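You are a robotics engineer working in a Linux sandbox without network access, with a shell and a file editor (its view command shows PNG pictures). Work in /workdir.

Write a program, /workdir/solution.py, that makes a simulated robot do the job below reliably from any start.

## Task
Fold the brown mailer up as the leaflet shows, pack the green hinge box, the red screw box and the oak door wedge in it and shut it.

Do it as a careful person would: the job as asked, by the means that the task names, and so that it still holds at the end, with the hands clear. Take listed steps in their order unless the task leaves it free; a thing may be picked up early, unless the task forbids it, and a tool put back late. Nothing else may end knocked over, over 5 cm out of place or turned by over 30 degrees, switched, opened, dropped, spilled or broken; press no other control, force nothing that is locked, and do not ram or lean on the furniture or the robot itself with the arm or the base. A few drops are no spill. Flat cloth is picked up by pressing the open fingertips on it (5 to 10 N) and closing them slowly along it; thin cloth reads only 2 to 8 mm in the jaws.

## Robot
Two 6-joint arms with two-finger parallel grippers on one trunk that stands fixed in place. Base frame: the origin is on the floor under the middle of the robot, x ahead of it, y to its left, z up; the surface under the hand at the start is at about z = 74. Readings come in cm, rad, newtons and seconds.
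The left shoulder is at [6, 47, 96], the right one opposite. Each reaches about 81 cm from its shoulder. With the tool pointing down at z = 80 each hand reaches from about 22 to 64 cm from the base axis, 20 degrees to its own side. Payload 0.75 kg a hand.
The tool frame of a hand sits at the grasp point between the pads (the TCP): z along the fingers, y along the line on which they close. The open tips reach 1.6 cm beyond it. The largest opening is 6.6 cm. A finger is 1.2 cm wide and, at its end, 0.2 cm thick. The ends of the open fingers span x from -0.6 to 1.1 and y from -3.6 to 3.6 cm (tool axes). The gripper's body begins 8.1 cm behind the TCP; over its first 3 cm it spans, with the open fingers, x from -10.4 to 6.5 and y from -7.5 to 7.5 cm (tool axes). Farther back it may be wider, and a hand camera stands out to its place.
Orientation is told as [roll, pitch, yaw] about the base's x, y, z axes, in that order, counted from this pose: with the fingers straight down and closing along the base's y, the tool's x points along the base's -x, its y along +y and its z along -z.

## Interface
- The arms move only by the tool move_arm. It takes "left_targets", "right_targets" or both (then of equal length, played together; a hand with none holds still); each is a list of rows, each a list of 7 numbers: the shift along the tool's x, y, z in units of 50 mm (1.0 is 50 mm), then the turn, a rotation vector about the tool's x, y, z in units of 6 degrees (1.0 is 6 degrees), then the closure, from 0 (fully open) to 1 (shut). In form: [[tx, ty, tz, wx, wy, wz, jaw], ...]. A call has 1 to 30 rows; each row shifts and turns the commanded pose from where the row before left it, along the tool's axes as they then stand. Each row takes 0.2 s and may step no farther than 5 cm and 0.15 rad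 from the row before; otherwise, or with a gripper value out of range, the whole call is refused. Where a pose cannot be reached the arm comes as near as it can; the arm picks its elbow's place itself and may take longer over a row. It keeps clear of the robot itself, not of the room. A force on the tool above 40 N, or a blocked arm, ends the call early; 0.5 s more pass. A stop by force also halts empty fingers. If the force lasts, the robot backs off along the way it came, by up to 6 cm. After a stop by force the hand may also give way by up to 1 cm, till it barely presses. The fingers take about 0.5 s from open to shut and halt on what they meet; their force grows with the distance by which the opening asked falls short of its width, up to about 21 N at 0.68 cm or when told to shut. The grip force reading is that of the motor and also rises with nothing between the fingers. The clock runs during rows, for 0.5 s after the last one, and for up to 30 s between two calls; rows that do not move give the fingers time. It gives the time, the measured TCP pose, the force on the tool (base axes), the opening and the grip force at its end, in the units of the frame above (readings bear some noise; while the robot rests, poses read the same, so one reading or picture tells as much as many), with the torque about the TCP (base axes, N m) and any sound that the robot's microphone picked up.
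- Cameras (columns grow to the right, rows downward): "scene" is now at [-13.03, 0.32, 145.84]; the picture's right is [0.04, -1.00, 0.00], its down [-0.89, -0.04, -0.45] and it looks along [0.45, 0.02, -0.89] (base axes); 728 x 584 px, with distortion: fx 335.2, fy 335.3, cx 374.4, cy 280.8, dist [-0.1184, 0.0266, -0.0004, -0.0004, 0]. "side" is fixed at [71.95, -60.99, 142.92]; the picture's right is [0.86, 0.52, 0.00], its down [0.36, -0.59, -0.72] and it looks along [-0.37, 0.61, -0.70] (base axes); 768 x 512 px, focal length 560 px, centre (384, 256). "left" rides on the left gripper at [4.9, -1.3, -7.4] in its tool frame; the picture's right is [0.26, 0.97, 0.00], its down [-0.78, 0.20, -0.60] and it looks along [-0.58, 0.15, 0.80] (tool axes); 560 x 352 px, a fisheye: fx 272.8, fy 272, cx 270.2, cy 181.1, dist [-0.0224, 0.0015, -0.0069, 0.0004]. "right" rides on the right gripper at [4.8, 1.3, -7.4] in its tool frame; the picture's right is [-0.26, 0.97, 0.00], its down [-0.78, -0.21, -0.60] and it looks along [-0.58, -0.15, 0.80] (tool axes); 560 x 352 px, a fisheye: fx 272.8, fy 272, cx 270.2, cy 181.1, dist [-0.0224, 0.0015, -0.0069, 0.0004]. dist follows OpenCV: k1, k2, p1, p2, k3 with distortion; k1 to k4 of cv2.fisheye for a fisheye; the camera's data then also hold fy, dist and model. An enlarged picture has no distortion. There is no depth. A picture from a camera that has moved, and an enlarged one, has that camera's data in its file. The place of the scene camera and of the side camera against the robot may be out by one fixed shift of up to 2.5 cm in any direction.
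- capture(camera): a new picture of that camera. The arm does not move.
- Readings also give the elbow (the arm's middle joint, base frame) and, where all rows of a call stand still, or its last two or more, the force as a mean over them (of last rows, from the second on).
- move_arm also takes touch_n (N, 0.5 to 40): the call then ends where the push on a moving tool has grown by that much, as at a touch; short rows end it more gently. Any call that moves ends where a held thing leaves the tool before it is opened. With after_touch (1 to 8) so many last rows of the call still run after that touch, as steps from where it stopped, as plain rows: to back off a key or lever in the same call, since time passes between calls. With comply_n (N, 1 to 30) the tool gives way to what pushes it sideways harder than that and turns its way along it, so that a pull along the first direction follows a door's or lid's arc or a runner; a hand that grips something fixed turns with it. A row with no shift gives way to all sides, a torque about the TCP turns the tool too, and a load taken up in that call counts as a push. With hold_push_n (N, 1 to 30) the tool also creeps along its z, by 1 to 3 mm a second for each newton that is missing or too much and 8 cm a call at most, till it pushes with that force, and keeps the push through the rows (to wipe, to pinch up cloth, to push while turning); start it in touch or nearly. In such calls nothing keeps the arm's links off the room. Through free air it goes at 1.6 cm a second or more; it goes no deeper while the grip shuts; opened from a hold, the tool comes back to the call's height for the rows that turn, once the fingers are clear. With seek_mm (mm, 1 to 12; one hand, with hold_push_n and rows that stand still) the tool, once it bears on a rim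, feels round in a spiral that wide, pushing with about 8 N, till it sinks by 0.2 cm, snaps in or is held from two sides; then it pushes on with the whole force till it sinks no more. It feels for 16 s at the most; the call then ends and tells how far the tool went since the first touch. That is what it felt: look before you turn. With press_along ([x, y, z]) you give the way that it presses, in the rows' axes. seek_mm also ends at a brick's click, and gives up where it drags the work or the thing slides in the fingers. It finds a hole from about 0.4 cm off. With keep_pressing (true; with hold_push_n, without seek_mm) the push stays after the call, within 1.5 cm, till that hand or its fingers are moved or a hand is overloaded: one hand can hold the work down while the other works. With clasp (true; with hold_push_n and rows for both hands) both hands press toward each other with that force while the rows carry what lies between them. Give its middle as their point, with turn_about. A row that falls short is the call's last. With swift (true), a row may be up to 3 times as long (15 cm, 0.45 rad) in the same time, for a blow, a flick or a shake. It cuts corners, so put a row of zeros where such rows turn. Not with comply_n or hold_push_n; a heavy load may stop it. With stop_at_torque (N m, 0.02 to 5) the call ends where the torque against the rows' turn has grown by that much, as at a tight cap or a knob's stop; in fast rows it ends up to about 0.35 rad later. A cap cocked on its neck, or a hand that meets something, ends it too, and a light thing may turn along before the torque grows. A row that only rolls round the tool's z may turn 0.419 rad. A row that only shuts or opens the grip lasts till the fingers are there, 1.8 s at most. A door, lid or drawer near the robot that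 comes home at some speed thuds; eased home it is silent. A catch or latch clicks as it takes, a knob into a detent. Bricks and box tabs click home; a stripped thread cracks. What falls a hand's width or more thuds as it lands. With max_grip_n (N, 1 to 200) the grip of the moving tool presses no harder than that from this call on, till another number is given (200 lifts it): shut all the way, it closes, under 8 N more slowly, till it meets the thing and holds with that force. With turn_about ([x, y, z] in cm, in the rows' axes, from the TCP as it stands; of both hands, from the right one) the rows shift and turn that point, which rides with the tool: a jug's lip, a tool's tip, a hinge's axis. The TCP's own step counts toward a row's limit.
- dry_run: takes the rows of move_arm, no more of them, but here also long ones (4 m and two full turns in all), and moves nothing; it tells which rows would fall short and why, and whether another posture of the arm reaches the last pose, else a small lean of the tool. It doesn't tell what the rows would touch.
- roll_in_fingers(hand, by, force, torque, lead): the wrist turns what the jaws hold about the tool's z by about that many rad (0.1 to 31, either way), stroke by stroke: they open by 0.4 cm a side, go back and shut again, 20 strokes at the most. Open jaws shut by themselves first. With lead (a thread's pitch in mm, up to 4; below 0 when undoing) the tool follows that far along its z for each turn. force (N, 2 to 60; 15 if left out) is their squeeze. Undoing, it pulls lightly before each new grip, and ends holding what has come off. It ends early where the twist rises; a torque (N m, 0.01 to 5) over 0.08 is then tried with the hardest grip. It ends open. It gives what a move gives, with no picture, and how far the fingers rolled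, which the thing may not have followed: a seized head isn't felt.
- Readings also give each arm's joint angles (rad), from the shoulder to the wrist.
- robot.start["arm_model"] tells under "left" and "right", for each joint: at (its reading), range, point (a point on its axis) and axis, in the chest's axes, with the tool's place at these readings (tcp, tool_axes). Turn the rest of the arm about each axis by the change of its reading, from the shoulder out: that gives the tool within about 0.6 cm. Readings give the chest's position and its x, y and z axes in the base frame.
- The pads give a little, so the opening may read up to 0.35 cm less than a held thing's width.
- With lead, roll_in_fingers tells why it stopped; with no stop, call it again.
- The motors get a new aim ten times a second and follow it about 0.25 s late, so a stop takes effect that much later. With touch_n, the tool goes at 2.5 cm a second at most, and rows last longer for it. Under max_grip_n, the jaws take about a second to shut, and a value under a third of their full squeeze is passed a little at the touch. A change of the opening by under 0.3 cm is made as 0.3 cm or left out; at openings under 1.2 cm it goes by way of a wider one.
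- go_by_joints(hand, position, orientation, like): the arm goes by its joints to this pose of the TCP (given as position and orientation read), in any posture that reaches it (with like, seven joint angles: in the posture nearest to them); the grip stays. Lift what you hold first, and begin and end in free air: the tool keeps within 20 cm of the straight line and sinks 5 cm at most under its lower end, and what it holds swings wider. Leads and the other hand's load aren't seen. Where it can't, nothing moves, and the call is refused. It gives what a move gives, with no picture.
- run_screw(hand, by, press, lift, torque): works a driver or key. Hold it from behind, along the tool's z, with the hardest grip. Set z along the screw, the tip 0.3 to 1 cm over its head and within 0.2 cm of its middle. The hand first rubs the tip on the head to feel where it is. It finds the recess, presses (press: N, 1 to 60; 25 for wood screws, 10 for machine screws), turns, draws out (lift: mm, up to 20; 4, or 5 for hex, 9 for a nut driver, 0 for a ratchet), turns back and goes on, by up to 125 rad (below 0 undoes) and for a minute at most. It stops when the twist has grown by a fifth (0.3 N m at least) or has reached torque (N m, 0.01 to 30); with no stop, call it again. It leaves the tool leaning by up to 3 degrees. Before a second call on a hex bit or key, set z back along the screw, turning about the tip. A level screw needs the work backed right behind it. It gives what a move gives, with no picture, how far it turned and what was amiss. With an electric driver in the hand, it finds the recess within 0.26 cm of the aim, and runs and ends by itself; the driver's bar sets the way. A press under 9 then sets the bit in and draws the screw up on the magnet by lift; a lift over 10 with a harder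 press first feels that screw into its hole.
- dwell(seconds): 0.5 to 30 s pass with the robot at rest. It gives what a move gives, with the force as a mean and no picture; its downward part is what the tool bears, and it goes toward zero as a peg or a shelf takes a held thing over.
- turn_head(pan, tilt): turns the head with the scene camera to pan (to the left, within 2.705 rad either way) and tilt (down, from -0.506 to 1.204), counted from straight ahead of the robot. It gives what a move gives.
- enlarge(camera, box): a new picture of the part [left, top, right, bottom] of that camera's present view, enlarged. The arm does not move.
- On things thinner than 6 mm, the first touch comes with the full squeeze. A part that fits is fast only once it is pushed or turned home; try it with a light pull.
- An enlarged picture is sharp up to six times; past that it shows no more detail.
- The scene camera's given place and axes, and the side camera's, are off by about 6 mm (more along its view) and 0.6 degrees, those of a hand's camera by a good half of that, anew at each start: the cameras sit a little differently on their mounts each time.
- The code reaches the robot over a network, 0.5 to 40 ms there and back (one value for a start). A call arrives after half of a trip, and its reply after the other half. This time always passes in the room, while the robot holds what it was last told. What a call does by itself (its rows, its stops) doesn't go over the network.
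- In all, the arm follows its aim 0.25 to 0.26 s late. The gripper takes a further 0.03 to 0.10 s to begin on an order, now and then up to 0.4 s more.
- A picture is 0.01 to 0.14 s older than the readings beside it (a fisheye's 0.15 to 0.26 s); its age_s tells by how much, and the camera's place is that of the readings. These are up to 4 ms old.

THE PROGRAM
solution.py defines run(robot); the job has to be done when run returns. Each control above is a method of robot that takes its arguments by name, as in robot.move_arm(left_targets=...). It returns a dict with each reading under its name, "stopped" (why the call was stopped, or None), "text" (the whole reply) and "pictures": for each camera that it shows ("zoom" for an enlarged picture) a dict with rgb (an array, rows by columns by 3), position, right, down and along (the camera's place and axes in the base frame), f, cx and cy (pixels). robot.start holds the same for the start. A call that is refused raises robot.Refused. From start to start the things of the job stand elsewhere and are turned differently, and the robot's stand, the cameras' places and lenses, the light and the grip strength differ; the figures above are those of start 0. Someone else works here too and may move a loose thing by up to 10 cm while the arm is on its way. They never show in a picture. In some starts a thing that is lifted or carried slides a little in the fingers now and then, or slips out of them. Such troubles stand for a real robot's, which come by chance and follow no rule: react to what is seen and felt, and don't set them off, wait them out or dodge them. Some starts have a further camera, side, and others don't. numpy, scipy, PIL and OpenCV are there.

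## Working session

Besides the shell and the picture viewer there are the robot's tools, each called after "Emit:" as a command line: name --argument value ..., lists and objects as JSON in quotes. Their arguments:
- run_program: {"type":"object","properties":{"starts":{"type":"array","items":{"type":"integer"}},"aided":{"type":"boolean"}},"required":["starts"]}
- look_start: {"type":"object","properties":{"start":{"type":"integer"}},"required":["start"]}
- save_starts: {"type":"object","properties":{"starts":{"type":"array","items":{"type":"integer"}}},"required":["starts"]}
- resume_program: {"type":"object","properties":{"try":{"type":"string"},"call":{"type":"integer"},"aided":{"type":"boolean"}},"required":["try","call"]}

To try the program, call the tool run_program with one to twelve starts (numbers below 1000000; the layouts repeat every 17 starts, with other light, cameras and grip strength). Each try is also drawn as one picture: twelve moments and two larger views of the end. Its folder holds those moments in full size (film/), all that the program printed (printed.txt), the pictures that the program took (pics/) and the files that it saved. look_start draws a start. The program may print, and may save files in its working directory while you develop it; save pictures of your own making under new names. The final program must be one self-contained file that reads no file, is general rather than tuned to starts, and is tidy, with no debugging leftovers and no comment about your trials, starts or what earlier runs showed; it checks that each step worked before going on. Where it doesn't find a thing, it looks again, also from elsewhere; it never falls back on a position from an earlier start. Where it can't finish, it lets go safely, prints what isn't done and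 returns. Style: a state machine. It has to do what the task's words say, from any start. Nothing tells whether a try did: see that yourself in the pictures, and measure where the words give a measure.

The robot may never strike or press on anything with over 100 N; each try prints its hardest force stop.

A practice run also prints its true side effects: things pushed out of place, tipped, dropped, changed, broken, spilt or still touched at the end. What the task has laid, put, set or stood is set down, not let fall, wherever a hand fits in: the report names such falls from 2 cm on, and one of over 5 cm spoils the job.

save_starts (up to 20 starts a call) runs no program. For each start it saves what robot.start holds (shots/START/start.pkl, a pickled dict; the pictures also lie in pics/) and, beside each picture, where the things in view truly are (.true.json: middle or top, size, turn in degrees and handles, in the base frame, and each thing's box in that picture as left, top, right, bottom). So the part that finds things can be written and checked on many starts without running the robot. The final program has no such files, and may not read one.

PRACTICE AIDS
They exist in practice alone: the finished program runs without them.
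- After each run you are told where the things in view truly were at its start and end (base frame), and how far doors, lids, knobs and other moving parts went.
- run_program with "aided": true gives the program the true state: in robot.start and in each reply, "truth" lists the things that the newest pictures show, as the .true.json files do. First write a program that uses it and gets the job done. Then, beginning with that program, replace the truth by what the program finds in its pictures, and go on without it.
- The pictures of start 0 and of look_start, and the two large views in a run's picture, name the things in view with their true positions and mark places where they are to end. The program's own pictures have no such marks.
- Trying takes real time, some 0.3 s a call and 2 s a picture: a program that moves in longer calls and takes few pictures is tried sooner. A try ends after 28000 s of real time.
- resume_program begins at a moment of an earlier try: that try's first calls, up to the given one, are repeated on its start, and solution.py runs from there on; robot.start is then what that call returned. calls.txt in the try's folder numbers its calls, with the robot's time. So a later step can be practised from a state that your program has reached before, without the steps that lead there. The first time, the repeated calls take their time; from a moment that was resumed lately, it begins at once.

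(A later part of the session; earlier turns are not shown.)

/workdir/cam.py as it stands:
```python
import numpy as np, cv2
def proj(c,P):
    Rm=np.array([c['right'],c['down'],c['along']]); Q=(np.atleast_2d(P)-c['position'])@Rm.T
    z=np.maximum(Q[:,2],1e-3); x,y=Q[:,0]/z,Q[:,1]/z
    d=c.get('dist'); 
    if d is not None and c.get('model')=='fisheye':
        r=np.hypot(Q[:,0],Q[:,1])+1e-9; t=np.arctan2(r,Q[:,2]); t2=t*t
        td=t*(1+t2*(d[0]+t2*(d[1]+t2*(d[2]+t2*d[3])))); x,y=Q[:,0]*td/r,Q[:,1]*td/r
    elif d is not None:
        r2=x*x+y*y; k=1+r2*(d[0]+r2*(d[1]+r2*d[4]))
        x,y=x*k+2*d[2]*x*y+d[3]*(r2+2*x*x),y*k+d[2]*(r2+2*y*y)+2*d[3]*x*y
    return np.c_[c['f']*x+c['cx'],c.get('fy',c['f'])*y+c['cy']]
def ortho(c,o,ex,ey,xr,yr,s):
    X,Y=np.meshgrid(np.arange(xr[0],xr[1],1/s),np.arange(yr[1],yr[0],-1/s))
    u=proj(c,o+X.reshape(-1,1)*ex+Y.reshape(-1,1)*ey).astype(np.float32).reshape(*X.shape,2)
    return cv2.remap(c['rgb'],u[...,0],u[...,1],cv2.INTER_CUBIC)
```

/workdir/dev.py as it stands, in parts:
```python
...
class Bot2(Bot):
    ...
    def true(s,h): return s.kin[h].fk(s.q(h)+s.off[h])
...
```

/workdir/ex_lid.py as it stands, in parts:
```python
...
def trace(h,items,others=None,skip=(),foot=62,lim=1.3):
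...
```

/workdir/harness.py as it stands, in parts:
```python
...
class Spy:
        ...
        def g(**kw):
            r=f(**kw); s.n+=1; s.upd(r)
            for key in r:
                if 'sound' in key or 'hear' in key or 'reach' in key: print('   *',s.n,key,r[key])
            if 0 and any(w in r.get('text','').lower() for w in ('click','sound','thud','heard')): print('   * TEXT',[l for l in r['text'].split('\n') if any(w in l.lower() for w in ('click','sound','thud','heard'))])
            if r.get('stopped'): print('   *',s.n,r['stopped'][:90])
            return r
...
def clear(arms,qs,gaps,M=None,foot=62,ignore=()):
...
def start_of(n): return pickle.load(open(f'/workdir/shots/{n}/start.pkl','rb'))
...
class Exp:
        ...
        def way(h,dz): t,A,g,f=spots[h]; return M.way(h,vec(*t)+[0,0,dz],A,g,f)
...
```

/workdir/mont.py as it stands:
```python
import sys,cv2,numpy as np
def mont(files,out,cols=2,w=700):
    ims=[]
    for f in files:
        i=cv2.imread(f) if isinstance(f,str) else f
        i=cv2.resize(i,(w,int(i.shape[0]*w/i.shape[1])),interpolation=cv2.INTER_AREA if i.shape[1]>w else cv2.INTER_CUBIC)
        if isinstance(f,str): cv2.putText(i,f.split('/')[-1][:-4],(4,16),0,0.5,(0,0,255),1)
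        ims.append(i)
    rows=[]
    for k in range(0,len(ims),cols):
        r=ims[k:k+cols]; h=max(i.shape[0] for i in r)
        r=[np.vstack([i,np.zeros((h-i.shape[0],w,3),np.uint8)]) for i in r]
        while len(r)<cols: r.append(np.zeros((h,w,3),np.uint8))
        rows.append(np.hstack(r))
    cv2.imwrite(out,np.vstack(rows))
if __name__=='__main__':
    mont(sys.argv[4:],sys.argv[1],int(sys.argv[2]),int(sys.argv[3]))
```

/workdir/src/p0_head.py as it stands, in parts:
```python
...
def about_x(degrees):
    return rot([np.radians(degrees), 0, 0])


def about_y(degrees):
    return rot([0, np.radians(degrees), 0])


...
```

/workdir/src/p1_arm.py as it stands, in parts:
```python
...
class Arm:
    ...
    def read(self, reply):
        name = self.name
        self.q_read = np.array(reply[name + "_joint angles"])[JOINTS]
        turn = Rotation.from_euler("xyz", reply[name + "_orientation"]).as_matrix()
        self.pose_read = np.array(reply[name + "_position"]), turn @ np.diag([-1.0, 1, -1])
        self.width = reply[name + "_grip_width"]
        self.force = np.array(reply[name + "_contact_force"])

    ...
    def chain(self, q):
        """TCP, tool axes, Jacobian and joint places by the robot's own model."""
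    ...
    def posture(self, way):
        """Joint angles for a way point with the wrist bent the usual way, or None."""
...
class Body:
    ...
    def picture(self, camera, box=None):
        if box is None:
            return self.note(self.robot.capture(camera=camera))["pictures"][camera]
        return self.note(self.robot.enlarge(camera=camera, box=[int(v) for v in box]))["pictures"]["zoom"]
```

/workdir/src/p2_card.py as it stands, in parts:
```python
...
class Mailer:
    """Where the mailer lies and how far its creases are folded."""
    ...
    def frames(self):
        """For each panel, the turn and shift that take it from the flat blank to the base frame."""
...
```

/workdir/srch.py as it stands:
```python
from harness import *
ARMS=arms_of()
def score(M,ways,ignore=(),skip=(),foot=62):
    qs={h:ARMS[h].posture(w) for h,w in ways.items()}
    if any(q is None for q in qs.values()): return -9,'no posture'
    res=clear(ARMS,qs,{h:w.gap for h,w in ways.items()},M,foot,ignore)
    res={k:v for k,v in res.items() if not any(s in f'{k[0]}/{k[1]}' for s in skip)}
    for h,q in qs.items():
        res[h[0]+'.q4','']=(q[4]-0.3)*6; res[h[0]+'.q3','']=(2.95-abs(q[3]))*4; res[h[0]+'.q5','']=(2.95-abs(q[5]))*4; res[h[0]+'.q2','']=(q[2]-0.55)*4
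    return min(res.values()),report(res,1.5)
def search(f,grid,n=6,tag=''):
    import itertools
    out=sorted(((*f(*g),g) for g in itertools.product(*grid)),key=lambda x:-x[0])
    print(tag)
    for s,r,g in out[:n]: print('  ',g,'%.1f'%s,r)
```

```bash
cd /workdir; cp solution.py v/s060.py; ls runs/060*/pics | tr '\n' ' '; python3 mont.py v/a.png 3 520 $(ls runs/034*/pics/*zoom.png|sed -n '1p;3p;5p') $(ls runs/040*/pics/*zoom.png|sed -n '1p;3p') $(ls runs/060*/pics/*zoom.png|head -1); cat $(ls runs/060*/pics/*zoom.json|head -1); cat runs/060*/pics/$(ls runs/060*/pics|grep scene.json|head -1)
```

```text
366_scene.json 366_scene.png 368_side.json 368_side.png 369_scene.json 369_scene.png 371_left.json 371_left.png 375_left.json 375_left.png 376_scene.json 376_scene.png 379_left.json 379_left.png 381_side.json 381_side.png 383_scene.json 383_scene.png 387_scene.json 387_scene.png 389_right.json 389_right.png 393_right.json 393_right.png 394_scene.json 394_scene.png 397_right.json 397_right.png 399_side.json 399_side.png 401_scene.json 401_scene.png 405_scene.json 405_scene.png 407_right.json 407_right.png 411_right.json 411_right.png 412_scene.json 412_scene.png 415_right.json 415_right.png 417_side.json 417_side.png 419_scene.json 419_scene.png 423_scene.json 423_scene.png 424_zoom.json 424_zoom.png 425_zoom.json 425_zoom.png {"position": [-12.02, -0.81, 146.76], "right": [-0.0928, -0.9957, 0.0], "down": [-0.8328, 0.0776, -0.5481], "along": [0.5457, -0.0509, -0.8364], "f": 1782.6, "cx": 517.3, "cy": 414.5, "age_s": 0.097}{"position": [-12.02, -0.81, 146.76], "right": [-0.0928, -0.9957, 0.0], "down": [-0.8328, 0.0777, -0.5481], "along": [0.5457, -0.0509, -0.8364], "f": 348.5, "cx": 374.4, "cy": 280.8, "fy": 348.6, "dist": [-0.1184, 0.0266, -0.0004, -0.0004, 0], "model":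 "radial", "age_s": 0.1}
```

View /workdir/v/a.png

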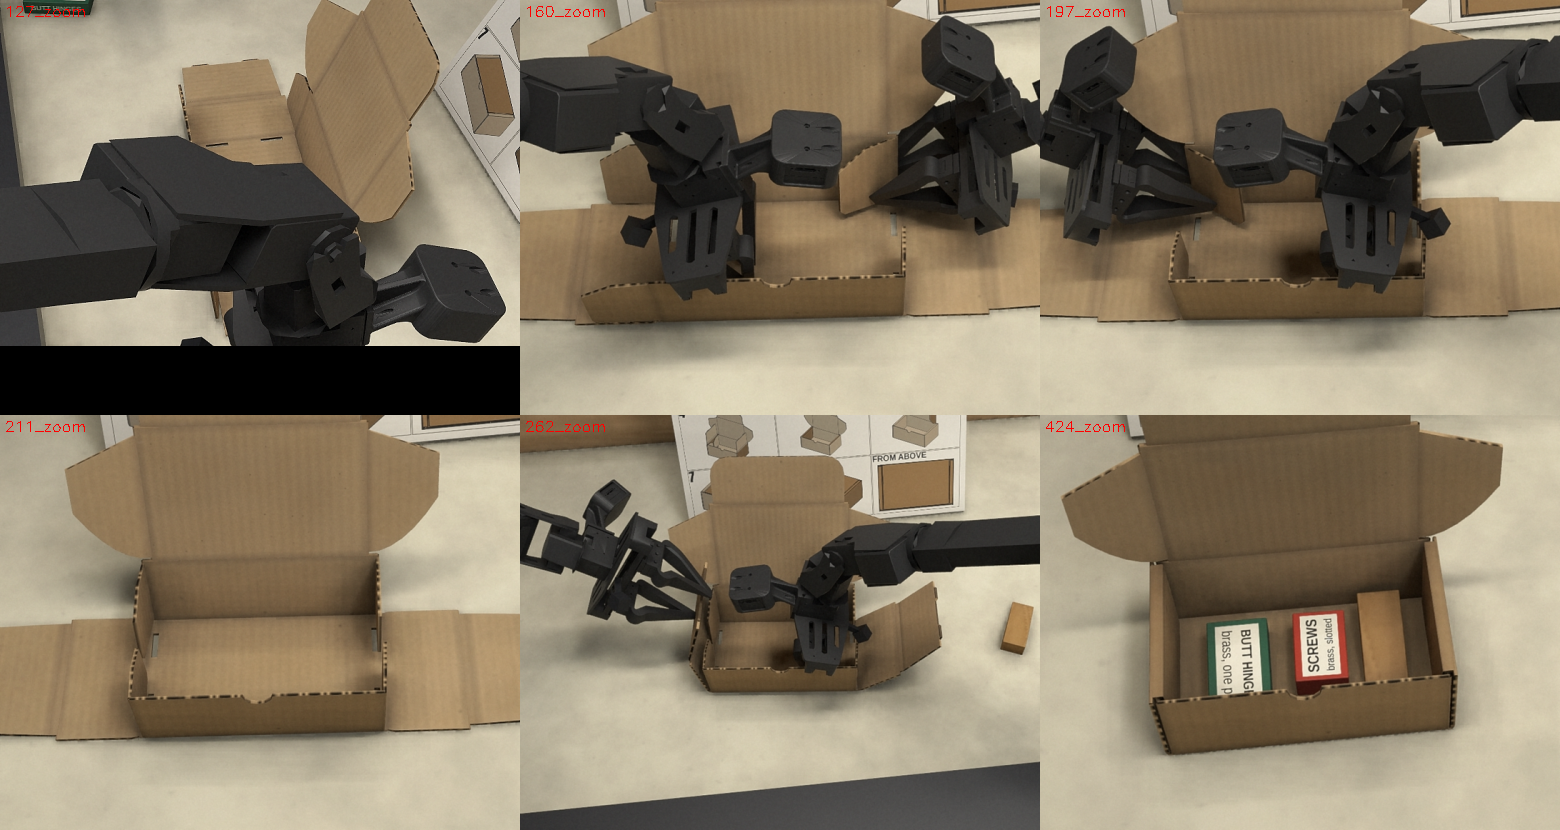

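```bash
cd /workdir; python3 mont.py v/a.png 3 520 $(ls runs/060*/pics/*_left.png runs/060*/pics/*_right.png); cat an6.py; cat runs/018_start6/solution.py; python3 -c "
import pickle,numpy as np
np.set_printoptions(precision=2,suppress=True,linewidth=200)
d=pickle.load(open('calposes.pkl','rb')); print(type(d),{k:len(v) for k,v in d.items()} if isinstance(d,dict) else len(d))"
```

```text
from harness import *
import fit0
from scipy.optimize import least_squares
data=pickle.load(open('runs/018_start6/data.pkl','rb')); arms=arms_of()
P,N,_=fit0.samples(); out=[]
for d in data:
    if d['kind'] in('scene','zoom'): continue
    h=d['h']; a=arms[h]; M=Mailer(33,-0.9,-89.3) if h==LEFT else Mailer(33.7,-1.5,-90)
    c=d['pic']; pr,Rr=d['pose']; q=d['q2']
    p0,R0=a.pose(q); p1,R1=a.pose(q+OFF6[h]); dR=R1@R0.T
    x0=np.r_[pr+(p1-p0)+dR@(c['position']-pr)-c['position'],unrot(dR)]
    c1=fit0.moved(c,x0)
    x,r,ok,e=fit0.fitcam(c1,P@M.axes.T+M.origin,N@M.axes.T,rs=(20,12,8,5,3,3),prior=0.1)
    c2=fit0.moved(c1,x)
    print(h,d['kind'],x[:3],np.degrees(x[3:]),'%.2f'%np.median(np.abs(r)),ok.sum())
    out.append(dict(d,c2=c2,n=ok.sum(),med=np.median(np.abs(r)),M=M))
pickle.dump(out,open('cal18.pkl','wb'))
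import sys; sys.path.insert(0,'/workdir')
from harness import *
def run(robot):
    e=Exp(robot,(15,'dragged')); b=e.b; L,R=LEFT,RIGHT; M=e.spy.mailer(); data=[]
    def shot(h,kind,**kw):
        a=b.arms[h]; d=dict(h=h,kind=kind,q=a.q_read.copy(),qw=a.q.copy(),cmd=a.command,force=a.force.copy(),pose=a.pose_read,width=a.width,torque=e.spy.last.get(h+'_torque'),**kw)
        b.note(b.robot.dwell(seconds=0.5)); d['q2']=a.q_read.copy(); d['pose']=a.pose_read
        d['pic']=b.picture(h); d['truth']=dict(e.spy.truth); data.append(d)
    data.append(dict(kind='scene',pic=b.picture('scene'),truth=dict(e.spy.truth)))
    u=_p=__import__('cam').proj(data[0]['pic'],M.origin+M.axes@vec(0,8,0))[0]
    data.append(dict(kind='zoom',pic=b.picture('scene',[u[0]-120,u[1]-96,u[0]+120,u[1]+96])))
    for h in HANDS:
        for t,o in pickle.load(open('/workdir/calposes.pkl','rb')):
            b.swing({h:[M.way(h,t,aim(*o),FULL_GAP)]}); shot(h,'free')
        for t,o in (((0,0,0.3),(180,90,0)),((12,0,0.3),(180,80,90)),((20,0,0.3),(180,60,90)),((10,18,0.3),(180,70,90)),((2,17,0.3),(150,60,0)),((6,-3,0.3),(175,45,0))):
            A=aim(*o); b.swing({h:[M.way(h,vec(*t)+[0,0,9],A,0)]})
            z=e.land(M,{h:(t,A,0,None)}); shot(h,'touch',tip=t)
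            b.move({h:[M.way(h,vec(*t)+[0,0,10],A,0)]})
        pickle.dump(data,open('data.pkl','wb')); e.park(h); M=e.look(); e.rep('now')
<class 'list'> 26
```

View /workdir/v/a.png

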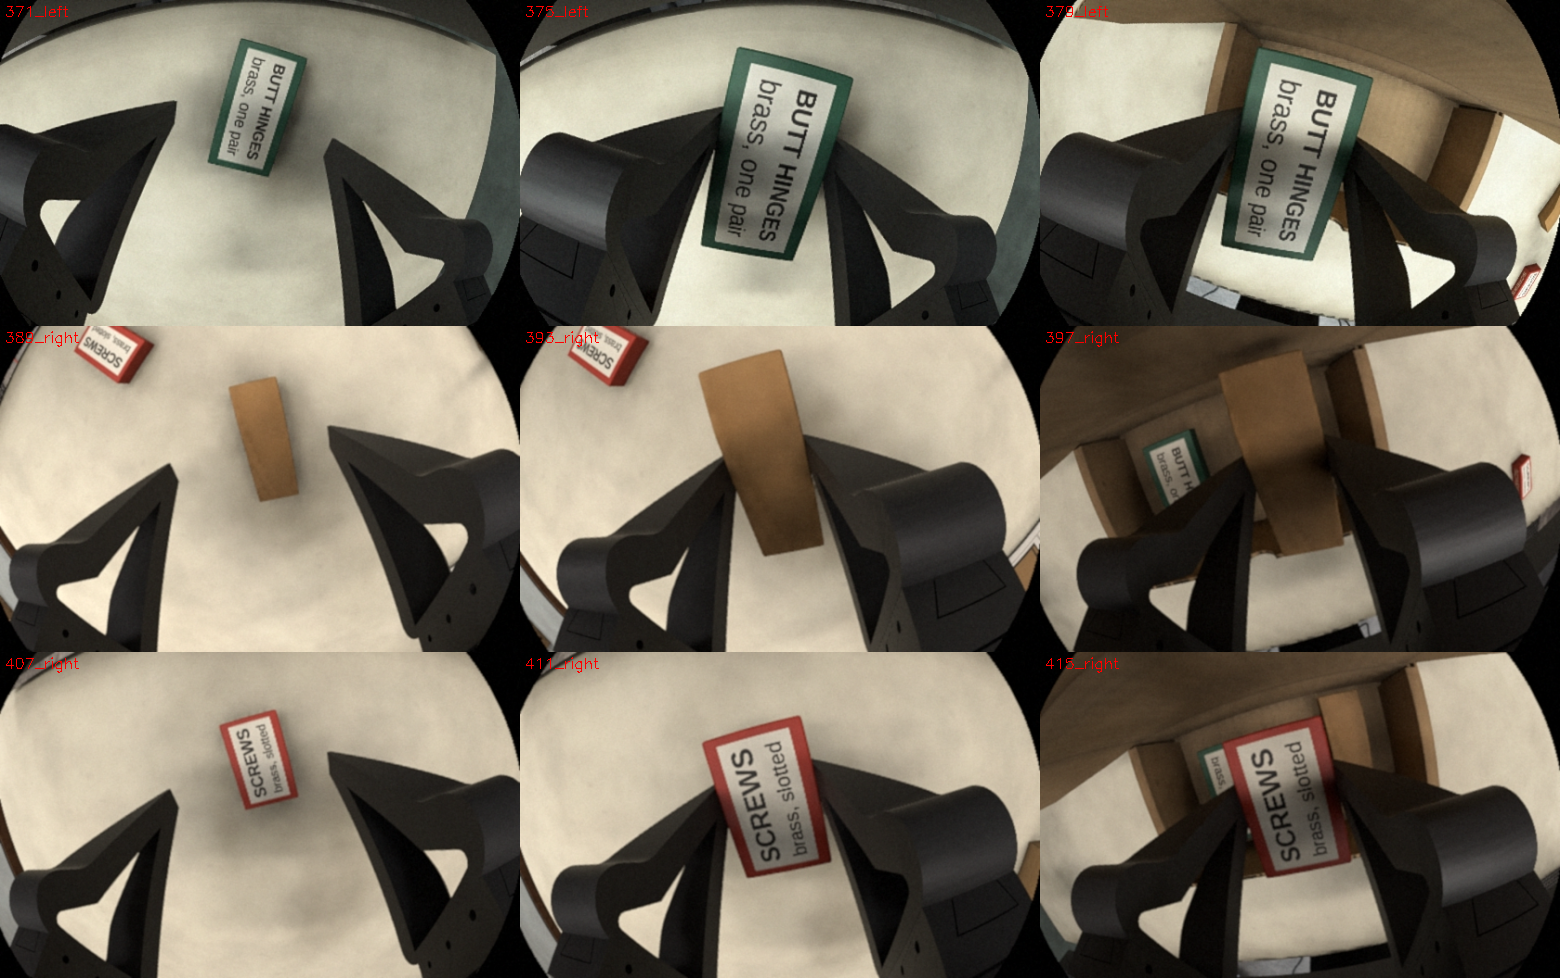

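```bash
cd /workdir; cat > t6.py <<'E'
from harness import *
from cam import proj
import json,cv2
def truth(n):
    seen={}
    for f in sorted(glob.glob(f'/workdir/shots/{n}/pics/*.true.json')):
        d=json.load(open(f))
        for t in (d if isinstance(d,list) else d.get('things',d)): seen[t['name']]=t
    return seen
if __name__=='__main__':
  for n in range(17):
    s=start_of(n); T=truth(n); out=f'{n:2d} '
    for cam in ('scene','left','right'):
        c=s['pictures'][cam]; im=cv2.GaussianBlur(c['rgb'].astype(np.float32),(0,0),0.8)+3
        br=im.mean(2); top=br>np.percentile(br,88); white=np.median(im[top],0)
        L=np.log(im/white); w=L[...,0]-L[...,2]; g=L[...,0]-L[...,1]
        card=(w>0.22)&(g<0.45)&(g>0)&(L.mean(2)>-1.2)
        out+=f'| {white.astype(int)} card w{np.percentile(w[card],[10,50,90]) if card.any() else 0} g{np.median(g[card]):.2f} l{np.median(L.mean(2)[card]):.2f}'
    print(out)
E
python3 t6.py 2>/dev/null; python3 -c "
import pickle
for t,o in pickle.load(open('/workdir/calposes.pkl','rb')): print([round(float(x)) for x in t],[round(float(x)) for x in o],end='; ')"
```

```text
 0 | [222 227 205] card w[0.27 0.3  0.42] g0.13 l-0.33| [254 250 225] card w[0.28 0.3  0.4 ] g0.13 l-0.35| [253 243 217] card w[0.28 0.31 0.42] g0.13 l-0.44
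 1 | [256 252 228] card w[0.32 0.37 0.46] g0.16 l-0.37| [207 208 184] card w[0.29 0.31 0.42] g0.13 l-0.35| [247 243 216] card w[0.32 0.35 0.46] g0.14 l-0.48
 2 | [245 243 233] card w[0.27 0.29 0.41] g0.13 l-0.40| [254 257 256] card w[0.24 0.26 0.35] g0.10 l-0.33| [257 257 257] card w[0.32 0.35 0.45] g0.14 l-0.44
 3 | [256 253 239] card w[0.31 0.34 0.42] g0.14 l-0.38| [257 257 257] card w[0.3  0.36 0.48] g0.12 l-0.18| [257 257 256] card w[0.36 0.38 0.46] g0.13 l-0.44
 4 | [237 235 225] card w[0.27 0.29 0.38] g0.12 l-0.31| [254 249 232] card w[0.25 0.27 0.39] g0.12 l-0.27| [214 218 208] card w[0.27 0.3  0.47] g0.13 l-0.44
 5 | [251 250 227] card w[0.26 0.29 0.4 ] g0.12 l-0.40| [221 218 197] card w[0.28 0.31 0.4 ] g0.13 l-0.40| [206 202 183] card w[0.29 0.31 0.42] g0.13 l-0.45
 6 | [246 239 217] card w[0.29 0.31 0.41] g0.13 l-0.34| [219 217 198] card w[0.3  0.32 0.41] g0.13 l-0.45| [245 232 208] card w[0.3  0.33 0.48] g0.14 l-0.50
 7 | [256 250 234] card w[0.27 0.3  0.4 ] g0.14 l-0.41| [237 233 223] card w[0.28 0.3  0.35] g0.12 l-0.38| [236 242 234] card w[0.26 0.28 0.37] g0.12 l-0.50
 8 | [247 235 221] card w[0.26 0.29 0.42] g0.13 l-0.41| [222 219 212] card w[0.26 0.28 0.37] g0.12 l-0.29| [243 254 250] card w[0.28 0.3  0.4 ] g0.13 l-0.40
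 9 | [257 257 249] card w[0.33 0.39 0.48] g0.16 l-0.35| [249 246 230] card w[0.3  0.32 0.41] g0.13 l-0.34| [257 257 246] card w[0.34 0.37 0.46] g0.14 l-0.44
10 | [232 236 228] card w[0.28 0.31 0.4 ] g0.12 l-0.30| [228 227 211] card w[0.28 0.3  0.4 ] g0.13 l-0.36| [250 253 238] card w[0.28 0.31 0.39] g0.13 l-0.45
11 | [246 250 236] card w[0.28 0.31 0.41] g0.12 l-0.37| [224 231 222] card w[0.3  0.32 0.4 ] g0.12 l-0.38| [235 230 209] card w[0.29 0.32 0.46] g0.13 l-0.52
12 | [221 224 208] card w[0.27 0.29 0.4 ] g0.12 l-0.43| [211 217 208] card w[0.29 0.31 0.4 ] g0.12 l-0.40| [235 234 208] card w[0.28 0.31 0.39] g0.13 l-0.58
13 | [231 228 216] card w[0.29 0.32 0.42] g0.13 l-0.41| [257 257 256] card w[0.32 0.34 0.36] g0.12 l-0.32| [251 253 243] card w[0.3  0.32 0.47] g0.13 l-0.43
14 | [256 251 227] card w[0.31 0.35 0.47] g0.14 l-0.45| [218 219 204] card w[0.3  0.32 0.35] g0.13 l-0.35| [257 257 254] card w[0.39 0.43 0.51] g0.15 l-0.46
15 | [235 231 203] card w[0.3  0.32 0.43] g0.13 l-0.46| [250 245 221] card w[0.29 0.31 0.42] g0.13 l-0.39| [257 257 242] card w[0.35 0.4  0.49] g0.15 l-0.51
16 | [246 236 213] card w[0.28 0.31 0.42] g0.14 l-0.37| [257 257 256] card w[0.31 0.33 0.42] g0.13 l-0.33| [256 243 218] card w[0.3  0.33 0.5 ] g0.14 l-0.50
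[8, 3, 7] [159, 70, 90]; [7, 7, 13] [163, 70, 90]; [1, 1, 16] [160, 80, 90]; [2, 6, 7] [103, 80, 45]; [9, 3, 8] [125, 90, 90]; [6, 4, 5] [138, 80, 90]; [9, -1, 12] [147, 80, 90]; [16, -7, 4] [118, 90, 0]; [4, 6, 4] [146, 70, 0]; [9, -3, 7] [185, 70, 45]; [11, -7, 7] [196, 70, 45]; [6, -3, 9] [213, 90, 0]; [16, 4, 7] [204, 90, 0]; [13, 5, 9] [130, 70, -90]; [15, 16, 7] [201, 90, 0]; [16, 21, 11] [121, 90, -90]; [10, 2, 7] [216, 35, 90]; [8, 0, 11] [215, 35, 90]; [-1, -7, 4] [191, 45, 90]; [3, 0, 13] [217, 80, 90]; [7, 7, 9] [200, 90, 45]; [10, 14, 13] [199, 80, 45]; [0, -2, 11] [218, 80, 45]; [15, 10, 6] [154, 90, 0]; [-3, 8, 13] [140, 80, 0]; [1, -5, 10] [121, 55, -90]; 
```

```bash
cd /workdir; cat > t7.py <<'E'
from harness import *
from srch import ARMS
import itertools
rng=np.random.default_rng(1)
C=Mailer(38,0,-90); h=RIGHT; a=ARMS[h]
CAM=vec(4.8,1.3,-7.4); AL=vec(-0.58,-0.15,0.8)
def SA(p,lean=0): return aim(180,p,90)@about_y(lean)
work=[((2,-1.7,0.3),aim(180,74)),((23,0,0),SA(74)),((12,0,5),SA(35)),((9,0,3),SA(90,-25)),((12,8,1.6),aim(180,33)),((12,-8,1.6),aim(184,38)),((8.9,1.5,0.3),aim(180,44)),((-4,-12,0),aim(90,78,-90)),((14,18,0),aim(180,78,90)),((11,12,0),aim(180,40,-90)),
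 ((8.8,2.4,6.6),aim(180,70)),((4,0,1),aim(-90,106)),((1,-3,9),aim(90,55,-90)),((8,2,12),about_x(120)@about_y(-90)@aim(258,0,90)),((35,0,1),aim(60,106)),((35,-8,1),aim(150,106))]
def J(q,cam):
    p,R,Jm,_=a.chain(q); tip=p+R@vec(0,0,1.6); Jm=Jm.copy(); Jm[:3]+=np.cross(Jm[3:].T,tip-p).T
    Jm=Jm*np.radians(1); G=Jm[:,:3]*(q-USUAL_POSTURE)[:3]; S=np.r_[np.eye(3),np.zeros((3,3))]
    c=p+R@CAM; Mt=np.r_[R,np.zeros((3,3))]*cam; Mr=np.r_[np.cross(R.T,tip-c).T,R]*np.radians(1)*cam
    B=np.r_[np.c_[np.eye(3),np.cross([0,0,np.radians(1)],tip-C.origin)],np.c_[np.zeros((3,3)),[0,0,np.radians(1)]]]
    return np.c_[Jm,G,S,Mt,Mr,-B]
W=np.r_[[15]*3,[5*57.3]*3]
Jw=[]
for t,A in work:
    q=a.posture(C.way(h,t,A)); 
    if q is None: print('no',t); continue
    Jw.append(J(q,0)[:3])
Jw=np.vstack(Jw)
prior=np.diag(1/np.r_[[2.5]*6,[0.7]*3,[0.3]*3,[0.2]*3,[0.35]*3,[2,2,1,2]]**2)
def view(M,az,p,roll,d,X=3,Y=0):
    A=aim(az,p,roll); tip=vec(X,Y,0)-A@(d*AL+CAM-vec(0,0,1.6)); return tip,A
cands=[]
for az,p,roll,d in itertools.product(range(60,271,30),(35,55,75,90,105,120),(-90,-45,0,45,90),(17,22,28)):
    tip,A=view(C,az,p,roll,d)
    if (A@AL)[2]>-0.55 or tip[2]<6: continue
    ok=True
    for M in (C,Mailer(34,-6,-90),Mailer(42,6,-90)):
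        w=M.way(h,tip,A,6.59); q=a.posture(w)
        if q is None or q[4]<0.35 or abs(q[3])>2.6 or abs(q[5])>2.8 or q[2]<0.6: ok=False;break
        r=clear(ARMS,{h:q},{h:6.59},None,60)
        if min(r.values())<4: ok=False;break
    if ok: q=a.posture(C.way(h,tip,A)); j=J(q,1)*W[:,None]; cands.append(((az,p,roll,d),q,j.T@j*(20/d)**1))
print(len(cands))
def cost(H): return np.sqrt(np.trace(Jw@np.linalg.inv(H)@Jw.T)/len(Jw)*3)
for n in (8,10,12,16):
    sel=[]
    for _ in range(n):
        H=prior+sum(cands[i][2] for i in sel); sel.append(min((i for i in range(len(cands)) if i not in sel),key=lambda i:cost(H+cands[i][2])))
    for _ in range(3):
        for k in range(n):
            H=prior+sum(cands[i][2] for j,i in enumerate(sel) if j!=k); sel[k]=min((i for i in range(len(cands)) if i not in sel[:k]+sel[k+1:]),key=lambda i:cost(H+cands[i][2]))
    print(n,cost(prior+sum(cands[i][2] for i in sel)))
    if n==12:
        order=[min(sel,key=lambda i:np.abs(cands[i][1]-USUAL_POSTURE).max())]
        while len(order)<n: order.append(min((i for i in sel if i not in order),key=lambda i:np.abs(cands[i][1]-cands[order[-1]][1]).max()))
        for i in order: print('  ',cands[i][0],cands[i][1],view(C,*cands[i][0])[0])
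E
time python3 t7.py
```

```text
100
8 0.1499588535238928
10 0.13941307423743157
12 0.13216421779946858
   (120, 75, -45, 28) [ 1.    0.2   2.07 -0.2   0.66 -0.16] [14.86 -8.47 10.32]
   (270, 120, 45, 22) [ 1.06  0.45  1.77 -0.68  0.77 -0.83] [10.04 -0.65  9.55]
   (180, 75, -45, 28) [ 0.58  0.49  1.59  0.27  0.94 -1.92] [16.26  6.04 10.32]
   (270, 120, -45, 17) [ 1.12  0.79  1.27 -0.6   0.93 -2.48] [0.31 1.56 6.21]
   (210, 35, 90, 28) [ 0.4   0.5   1.96  1.07  1.19 -0.82] [16.79 -5.25 10.06]
   (210, 35, 90, 22) [ 0.49  0.65  1.81  1.13  1.13 -0.8 ] [12.09 -3.94  6.57]
   (240, 55, 90, 22) [ 0.61  0.74  1.34  0.56  1.39 -0.63] [11.54 -1.13  8.19]
   (180, 55, 90, 28) [0.91 0.18 2.13 0.86 0.48 0.2 ] [  8.31 -11.44  12.64]
   (180, 55, 90, 22) [0.87 0.38 2.01 0.99 0.46 0.02] [ 6.29 -7.96  8.19]
   (150, 90, 45, 22) [1.07 0.64 1.36 0.   1.14 0.81] [ 3.13 -8.21  8.6 ]
   (60, 120, -45, 28) [0.76 0.58 1.28 0.5  1.46 0.39] [ 7.19 -4.82 16.67]
   (150, 75, 90, 28) [ 1.17  0.52  1.41 -0.04  0.95  1.71] [ -2.14 -10.24  13.69]
16 0.12051131132395934
real	0m27.709s
user	0m27.639s
sys	0m0.106s
```

```bash
cd /workdir; python3 - <<'E'
s=open('t7.py').read()
s=s.replace("for az,p,roll,d in itertools.product(range(60,271,30),(35,55,75,90,105,120),(-90,-45,0,45,90),(17,22,28)):\n    tip,A=view(C,az,p,roll,d)\n    if (A@AL)[2]>-0.55","G=list(itertools.product(range(30,301,30),(35,50,70,90,110,130),(-135,-90,-45,0,45,90,135),(18,23,28),(0,7,14),(-3,5,12)))\nfor az,p,roll,d,X,Y in [G[i] for i in rng.permutation(len(G))[:7000]]:\n    tip,A=view(C,az,p,roll,d,X,Y)\n    if (A@AL)[2]>-0.5")
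s=s.replace("((az,p,roll,d),q","((az,p,roll,d,X,Y),q").replace("(8,10,12,16)","(10,12)")
open('t7.py','w').write(s)
E
time python3 t7.py
```

```text
1080
10 0.07975008941036454
12 0.07358661683397642
   (30, 50, -135, 18, 14, 5) [ 1.05  0.78  1.38 -0.6   1.41 -0.03] [15.47  0.1   6.06]
   (90, 50, -135, 18, 0, 12) [ 0.97  0.8   1.33 -0.86  0.77 -0.82] [ 4.98 10.83  6.06]
   (120, 35, 135, 28, 14, -3) [ 1.34  0.08  2.37 -1.68  0.65 -1.67] [ 11.35 -10.49  15.99]
   (90, 35, 135, 18, 7, 12) [ 1.05  0.82  1.42 -1.3   0.83 -1.97] [ 4.   10.43  7.18]
   (150, 70, -135, 18, 0, -3) [ 0.91  0.68  1.43  0.07  0.69 -2.54] [1.65 1.8  6.1 ]
   (180, 70, 0, 28, 14, -3) [ 0.38  0.08  2.34  0.54  0.66 -1.62] [29.33 -5.9   8.68]
   (210, 35, 90, 23, 14, -3) [ 0.23  0.5   2.12  1.01  1.18 -1.03] [23.87 -7.16  7.15]
   (240, 35, 90, 23, 14, -3) [ 0.29  0.77  1.53  0.64  1.61 -1.  ] [24.63 -1.67  7.15]
   (150, 35, 135, 18, 14, 12) [ 0.51  0.53  2.04  2.17  0.53 -0.21] [13.86  8.62  7.18]
   (270, 70, -135, 18, 14, -3) [0.82 0.76 1.27 0.26 1.36 1.52] [ 9.02 -3.97  6.1 ]
   (210, 50, -135, 18, 14, -3) [0.5  0.68 1.58 0.82 1.07 1.86] [12.53  1.9   6.06]
   (60, 90, -45, 28, 0, -3) [1.22 0.57 1.3  0.   1.27 0.96] [  0.16 -14.8   13.4 ]
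real	4m33.759s
user	4m33.322s
sys	0m0.116s
```

```bash
cd /workdir; cat > src/p4_eyes.py <<'E'
# --------------------------------------------------------------------------
# Pictures
# --------------------------------------------------------------------------

class Camera:
    """A camera's place, its axes (as columns: right, down, along) and its lens."""

    def __init__(self, picture, place=None, axes=None):
        self.picture = picture
        self.place = np.array(picture["position"], float) if place is None else place
        self.axes = np.array([picture[key] for key in ("right", "down", "along")], float).T if axes is None else axes

    def moved(self, change):
        """The same camera, shifted (cm) and turned (a rotation vector in degrees)."""
        return Camera(self.picture, self.place + change[:3], rot(np.radians(change[3:6])) @ self.axes)

    def project(self, points):
        lens = self.picture
        x, y, z = ((np.reshape(points, (-1, 3)) - self.place) @ self.axes).T
        if lens.get("model") == "fisheye":
            radius = np.hypot(x, y) + 1e-9
            angle = np.minimum(np.arctan2(radius, z), 1.5)
            scale = angle * np.polyval([*lens["dist"][::-1], 1], angle ** 2) / radius
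            x, y = x * scale, y * scale
        else:
            k1, k2, p1, p2, k3 = lens.get("dist") or [0] * 5
            x, y = x / np.maximum(z, 1), y / np.maximum(z, 1)
            square = np.minimum(x * x + y * y, 4)
            scale = np.polyval([k3, k2, k1, 1], square)
            x, y = (x * scale + 2 * p1 * x * y + p2 * (square + 2 * x * x),
                    y * scale + 2 * p2 * x * y + p1 * (square + 2 * y * y))
        return np.c_[lens["f"] * x + lens["cx"], lens.get("fy", lens["f"]) * y + lens["cy"]]


def sample(image, pixels):
    """Values of a picture at pixels between its own; zero outside it."""
    return map_coordinates(image, [pixels[..., 1], pixels[..., 0]], order=1, output=np.float32)


class Colours:
    """Which pixels of a picture show card, bare table, or the green or red of a box."""

    def __init__(self, rgb):
        smooth = cv2.GaussianBlur(rgb.astype(np.float32), (0, 0), 0.8)
        logs = np.log(smooth + 6)
        light, warmth, redness = logs.mean(2), logs[..., 0] - logs[..., 2], logs[..., 0] - logs[..., 1]
        top = np.percentile(light, 97)
        plain = (light > top - 0.5) & (smooth.max(2) < 252)
        plain &= np.abs(warmth - np.percentile(warmth[plain], 30)) < 0.04
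        light, warmth, redness = light - top, warmth - np.median(warmth[plain]), redness - np.median(redness[plain])
        self.light, self.warmth, self.blue = light, warmth, smooth[..., 2]
        self.red = (redness > 0.4) & (redness > 0.68 * warmth)
        self.green = (redness < -0.22) & (light > -2.2)
        self.card = (warmth > 0.19) & (redness > 0.03) & (light > -2.2) & ~self.red
        self.table = (warmth < 0.19) & (np.abs(redness) < 0.12) & (light > -0.85)


# --------------------------------------------------------------------------
# Matching the mailer's model to a picture
# --------------------------------------------------------------------------

def rim(outline, step, corners):
    """Points round an outline and its direction at each."""
    points, directions = [], []
    for a, b in zip(outline, np.roll(outline, -1, 0)):
        length = np.linalg.norm(b - a)
        count = int(length / step) + corners
        parts = (np.arange(count) + (0 if corners else 0.5)) / max(count, 1)
        points += [a + (b - a) * part for part in parts]
        directions += [(b - a) / length] * count
    return np.array(points), np.array(directions)


class Marks:
    """Points fixed to the panels of the blank."""

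    def __init__(self, points, panels):
        self.points, self.panels = points, panels

    def placed(self, mailer):
        turns, shifts = map(np.array, zip(*mailer.frames().values()))
        return np.einsum("nij,nj->ni", turns[self.panels], self.points) + shifts[self.panels]


def rim_marks(step, corners):
    rims = [rim(panel.outline, step, corners) for panel in PANELS.values()]
    panels = np.concatenate([np.full(len(points), k) for k, (points, _) in enumerate(rims)])
    return Marks(np.vstack([points for points, _ in rims]), panels), np.vstack([way for _, way in rims])


CORNERS, _ = rim_marks(3.0, True)
EDGE_POINTS, EDGE_WAYS = rim_marks(0.45, False)
FACES = vec(0, 0, -CARD / 2), vec(0, 0, CARD / 2)


def silhouette(camera, mailer, shape, shrink=1, layers=(0,)):
    """The pixels that the mailer covers in a picture shrunk by a factor."""
    mask = np.zeros(shape, np.uint8)
    ends = np.flatnonzero(np.diff(CORNERS.panels)) + 1
    for layer in layers:
        pixels = camera.project(Marks(CORNERS.points + layer, CORNERS.panels).placed(mailer))
        for polygon in np.split(np.round(((pixels + 0.5) / shrink - 0.5) * 16).astype(np.int32), ends):
            cv2.fillPoly(mask, [polygon], 1, shift=4)
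    return mask


def climb(score, x, steps, halvings=2):
    """Improve x one value at a time, with ever finer steps."""
    best, steps = score(x), np.diag(steps).astype(float)
    for _ in range(halvings + 1):
        for _ in range(12):
            before = best
            for step in (*steps, *-steps):
                tried = score(x + step)
                if tried > best:
                    best, x = tried, x + step
            if best == before:
                break
        steps /= 2
    return x


class Match:
    """Fits a model to the card in one picture.

    A model is a function from a vector of unknowns to a camera and a mailer.
    """

    def __init__(self, picture, clutter=None, shrink=3):
        colours = Colours(picture["rgb"])
        card = colours.card if clutter is None else colours.card & ~clutter
        self.card, self.table, self.blue = card.astype(np.float32), colours.table.astype(np.float32), colours.blue
        self.shrink = shrink
        self.evidence = cv2.resize(self.card - self.table, None, fx=1 / shrink, fy=1 / shrink, interpolation=cv2.INTER_AREA)

    def overlap(self, camera, mailer):
        """Pixels of card less pixels of table where the mailer should be."""
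        return float((self.evidence * silhouette(camera, mailer, self.evidence.shape, self.shrink)).sum())

    def contour(self, camera, mailer):
        """Marks on the border of the mailer's silhouette, their pixels and the outward direction there."""
        mask = silhouette(camera, mailer, self.card.shape, layers=(0, *FACES))
        mask = cv2.morphologyEx(mask, cv2.MORPH_CLOSE, np.ones((5, 5), np.uint8))
        points, panels = EDGE_POINTS.points, EDGE_POINTS.panels
        low, high, ahead = (camera.project(Marks(points + shift, panels).placed(mailer))
                            for shift in (*FACES, FACES[0] + 0.1 * EDGE_WAYS))
        normal = (ahead - low) @ [[0, 1], [-1, 0]]
        normal /= np.linalg.norm(normal, axis=1, keepdims=True) + 1e-9
        normal = np.vstack([normal, -normal])
        low, high, points, panels = (np.concatenate([part, part]) for part in (low, high, points, panels))
        upper = (((high - low) * normal).sum(1) > 0)[:, None]
        pixels = np.where(upper, high, low)
        inside, near, far = (sample(mask, pixels + reach * normal) for reach in (-2, 2.5, 6))
        keep = (inside > 0.5) & (near < 0.5) & (far < 0.5)
        return Marks((points + np.where(upper, FACES[1], FACES[0]))[keep], panels[keep]), pixels[keep], normal[keep]

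    def edges(self, pixels, normal, reach):
        """How far along each normal card gives way to table, and whether it does."""
        offsets = np.arange(-reach - 5, reach + 6)
        lines = pixels[:, None] + normal[:, None] * offsets[:, None]
        card, table, blue = (sample(image, lines) for image in (self.card, self.table, self.blue))
        count = 2 * reach + 1
        sides = sum(card[:, k:k + count] for k in range(4)) * sum(table[:, k:k + count] for k in range(7, 11)) / 16
        rise = blue[:, 2:] - blue[:, :-2]
        score = (sides > 0.45) * rise[:, 4:4 + count] / (1 + (offsets[5:-5] / reach) ** 2)
        rows, best = np.arange(len(score)), score.argmax(1)
        before, peak, after = (rise[rows, best + k] for k in (3, 4, 5))
        fraction = np.clip(0.5 * (before - after) / np.minimum(before - 2 * peak + after, -1e-6), -1, 1)
        return best - reach + fraction, score[rows, best] > 5

    def refine(self, model, x, guess, spread, reaches=(12, 7, 4, 3)):
        """Bring the model's contour onto the edges; the unknowns lie within about spread of guess."""
        for reach in reaches:
            marks, pixels, normal = self.contour(*model(x))
            distance, found = self.edges(pixels, normal, reach)
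            marks, normal = Marks(marks.points[found], marks.panels[found]), normal[found]
            edge = pixels[found] + normal * distance[found, None]

            def misses(trial):
                camera, mailer = model(trial)
                miss = ((camera.project(marks.placed(mailer)) - edge) * normal).sum(1)
                return np.r_[miss / np.sqrt(1 + np.abs(miss) * 4 / reach), (trial - guess) / spread]

            x = least_squares(misses, x, x_scale=spread, max_nfev=8).x
        return x

    def agreement(self, camera, mailer):
        """How many marks of the contour lie on an edge, and how many lie in plain card or table."""
        _, pixels, normal = self.contour(camera, mailer)
        distance, found = self.edges(pixels, normal, 3)
        hit = found & (np.abs(distance) < 2.5)
        wrong = (sample(self.card, pixels + 4 * normal) > 0.5) | (sample(self.table, pixels - 4 * normal) > 0.5)
        return int(hit.sum()), int((wrong & ~hit).sum())
E
cat > t8.py <<'E'
from harness import *
from t6 import truth
import itertools,time,cv2
def find(pic):
    m=Match(pic,shrink=2); cam=Camera(pic); sc=lambda x:m.overlap(cam,Mailer(*x))
    G=sorted(itertools.product(range(22,60,5),range(-25,26,5),range(-180,180,20)),key=sc)[-6:]
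    return max((climb(sc,vec(*g),(2.5,2.5,10),3) for g in G),key=sc),m
ims=[]
for n in range(17):
    p=start_of(n)['pictures']['scene']; t=time.time(); x,m=find(p); T=truth(n)['brown mailer']
    print(n,x-[*T['centre'][:2],T['yaw']],m.agreement(Camera(p),Mailer(*x)),'%.1f'%(time.time()-t))
    if n<4:
        for cam in ('scene','left'):
            c=Colours(start_of(n)['pictures'][cam]['rgb']); im=np.zeros((*c.card.shape,3),np.uint8); im[c.table]=200; im[c.card]=(40,120,200); im[c.red]=(0,0,255); im[c.green]=(0,255,0); ims.append(cv2.resize(im,(480,360)))
cv2.imwrite('v/a.png',np.vstack([np.hstack(ims[i:i+4]) for i in (0,4)]))
E
python3 t8.py
```

```text
Traceback (most recent call last):
  File "/workdir/t8.py", line 10, in <module>
    p=start_of(n)['pictures']['scene']; t=time.time(); x,m=find(p); T=truth(n)['brown mailer']
                                                           ~~~~^^^
  File "/workdir/t8.py", line 6, in find
    G=sorted(itertools.product(range(22,60,5),range(-25,26,5),range(-180,180,20)),key=sc)[-6:]
      ~~~~~~^^^^^^^^^^^^^^^^^^^^^^^^^^^^^^^^^^^^^^^^^^^^^^^^^^^^^^^^^^^^^^^^^^^^^^^^^^^^^
  File "/workdir/t8.py", line 5, in <lambda>
    m=Match(pic,shrink=2); cam=Camera(pic); sc=lambda x:m.overlap(cam,Mailer(*x))
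                                                        ~~~~~~~~~^^^^^^^^^^^^^^^^
  File "/workdir/src/p4_eyes.py", line 138, in overlap
    return float((self.evidence * silhouette(camera, mailer, self.evidence.shape, self.shrink)).sum())
                                  ~~~~~~~~~~^^^^^^^^^^^^^^^^^^^^^^^^^^^^^^^^^^^^^^^^^^^^^^^^^^
  File "/workdir/src/p4_eyes.py", line 101, in silhouette
    pixels = camera.project(Marks(CORNERS.points + layer, CORNERS.panels).placed(mailer))
  File "/workdir/src/p4_eyes.py", line 26, in project
    k1, k2, p1, p2, k3 = lens.get("dist") or [0] * 5
                         ^^^^^^^^^^^^^^^^^^^^^^^^^^^
ValueError: The truth value of an array with more than one element is ambiguous. Use a.any() or a.all()
```

View /workdir/v/a.png

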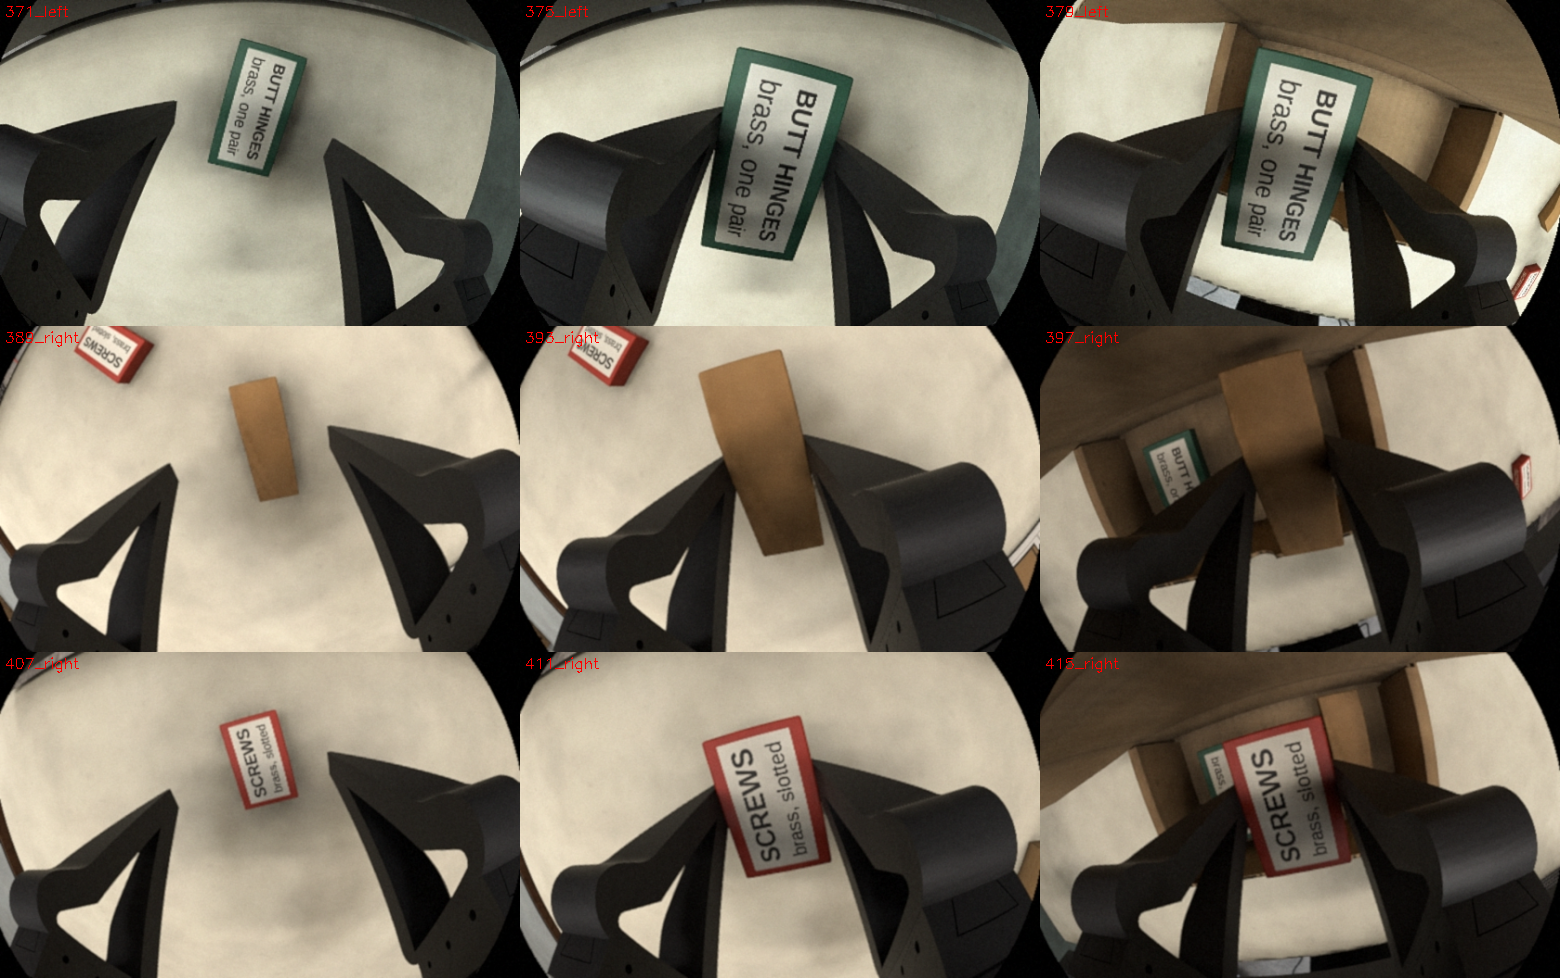

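```bash
cd /workdir; sed -i 's/lens.get("dist") or \[0\] \* 5/lens.get("dist", np.zeros(5))/' src/p4_eyes.py; python3 t8.py && python3 -c "
import cv2; im=cv2.imread('/workdir/v/a.png'); cv2.imwrite('/workdir/v/a.png',cv2.resize(im,None,fx=.75,fy=.75))"
```

```text
0 [1.66 1.19 0.25] (243, 1) 0.7
1 [0.48 0.29 0.75] (286, 3) 0.7
2 [ 0.69 -2.18 -0.5 ] (272, 0) 0.7
3 [ 1.8  -0.85  0.25] (165, 81) 0.7
4 [ 1.38  0.34 -0.75] (303, 3) 0.7
5 [ 1.57 -2.38 -1.  ] (174, 80) 0.7
6 [-0.4   0.28  1.75] (270, 26) 0.7
7 [ 0.6   0.97 -0.5 ] (262, 1) 0.7
8 [ 0.15 -0.73  1.  ] (191, 12) 0.7
9 [ 0.14 -1.19  0.75] (208, 40) 0.7
10 [-1.19  0.97  0.25] (311, 0) 0.7
11 [ 0.25 -1.15 -0.5 ] (276, 18) 0.7
12 [-0.49 -1.41  0.25] (294, 3) 0.8
13 [ 0.7  -1.23 -0.5 ] (209, 27) 0.7
14 [ 2.02 -1.12  1.  ] (215, 20) 0.7
15 [-1.64  1.16 -0.75] (207, 47) 0.8
16 [ 2.21 -1.75  0.75] (209, 26) 0.8
```

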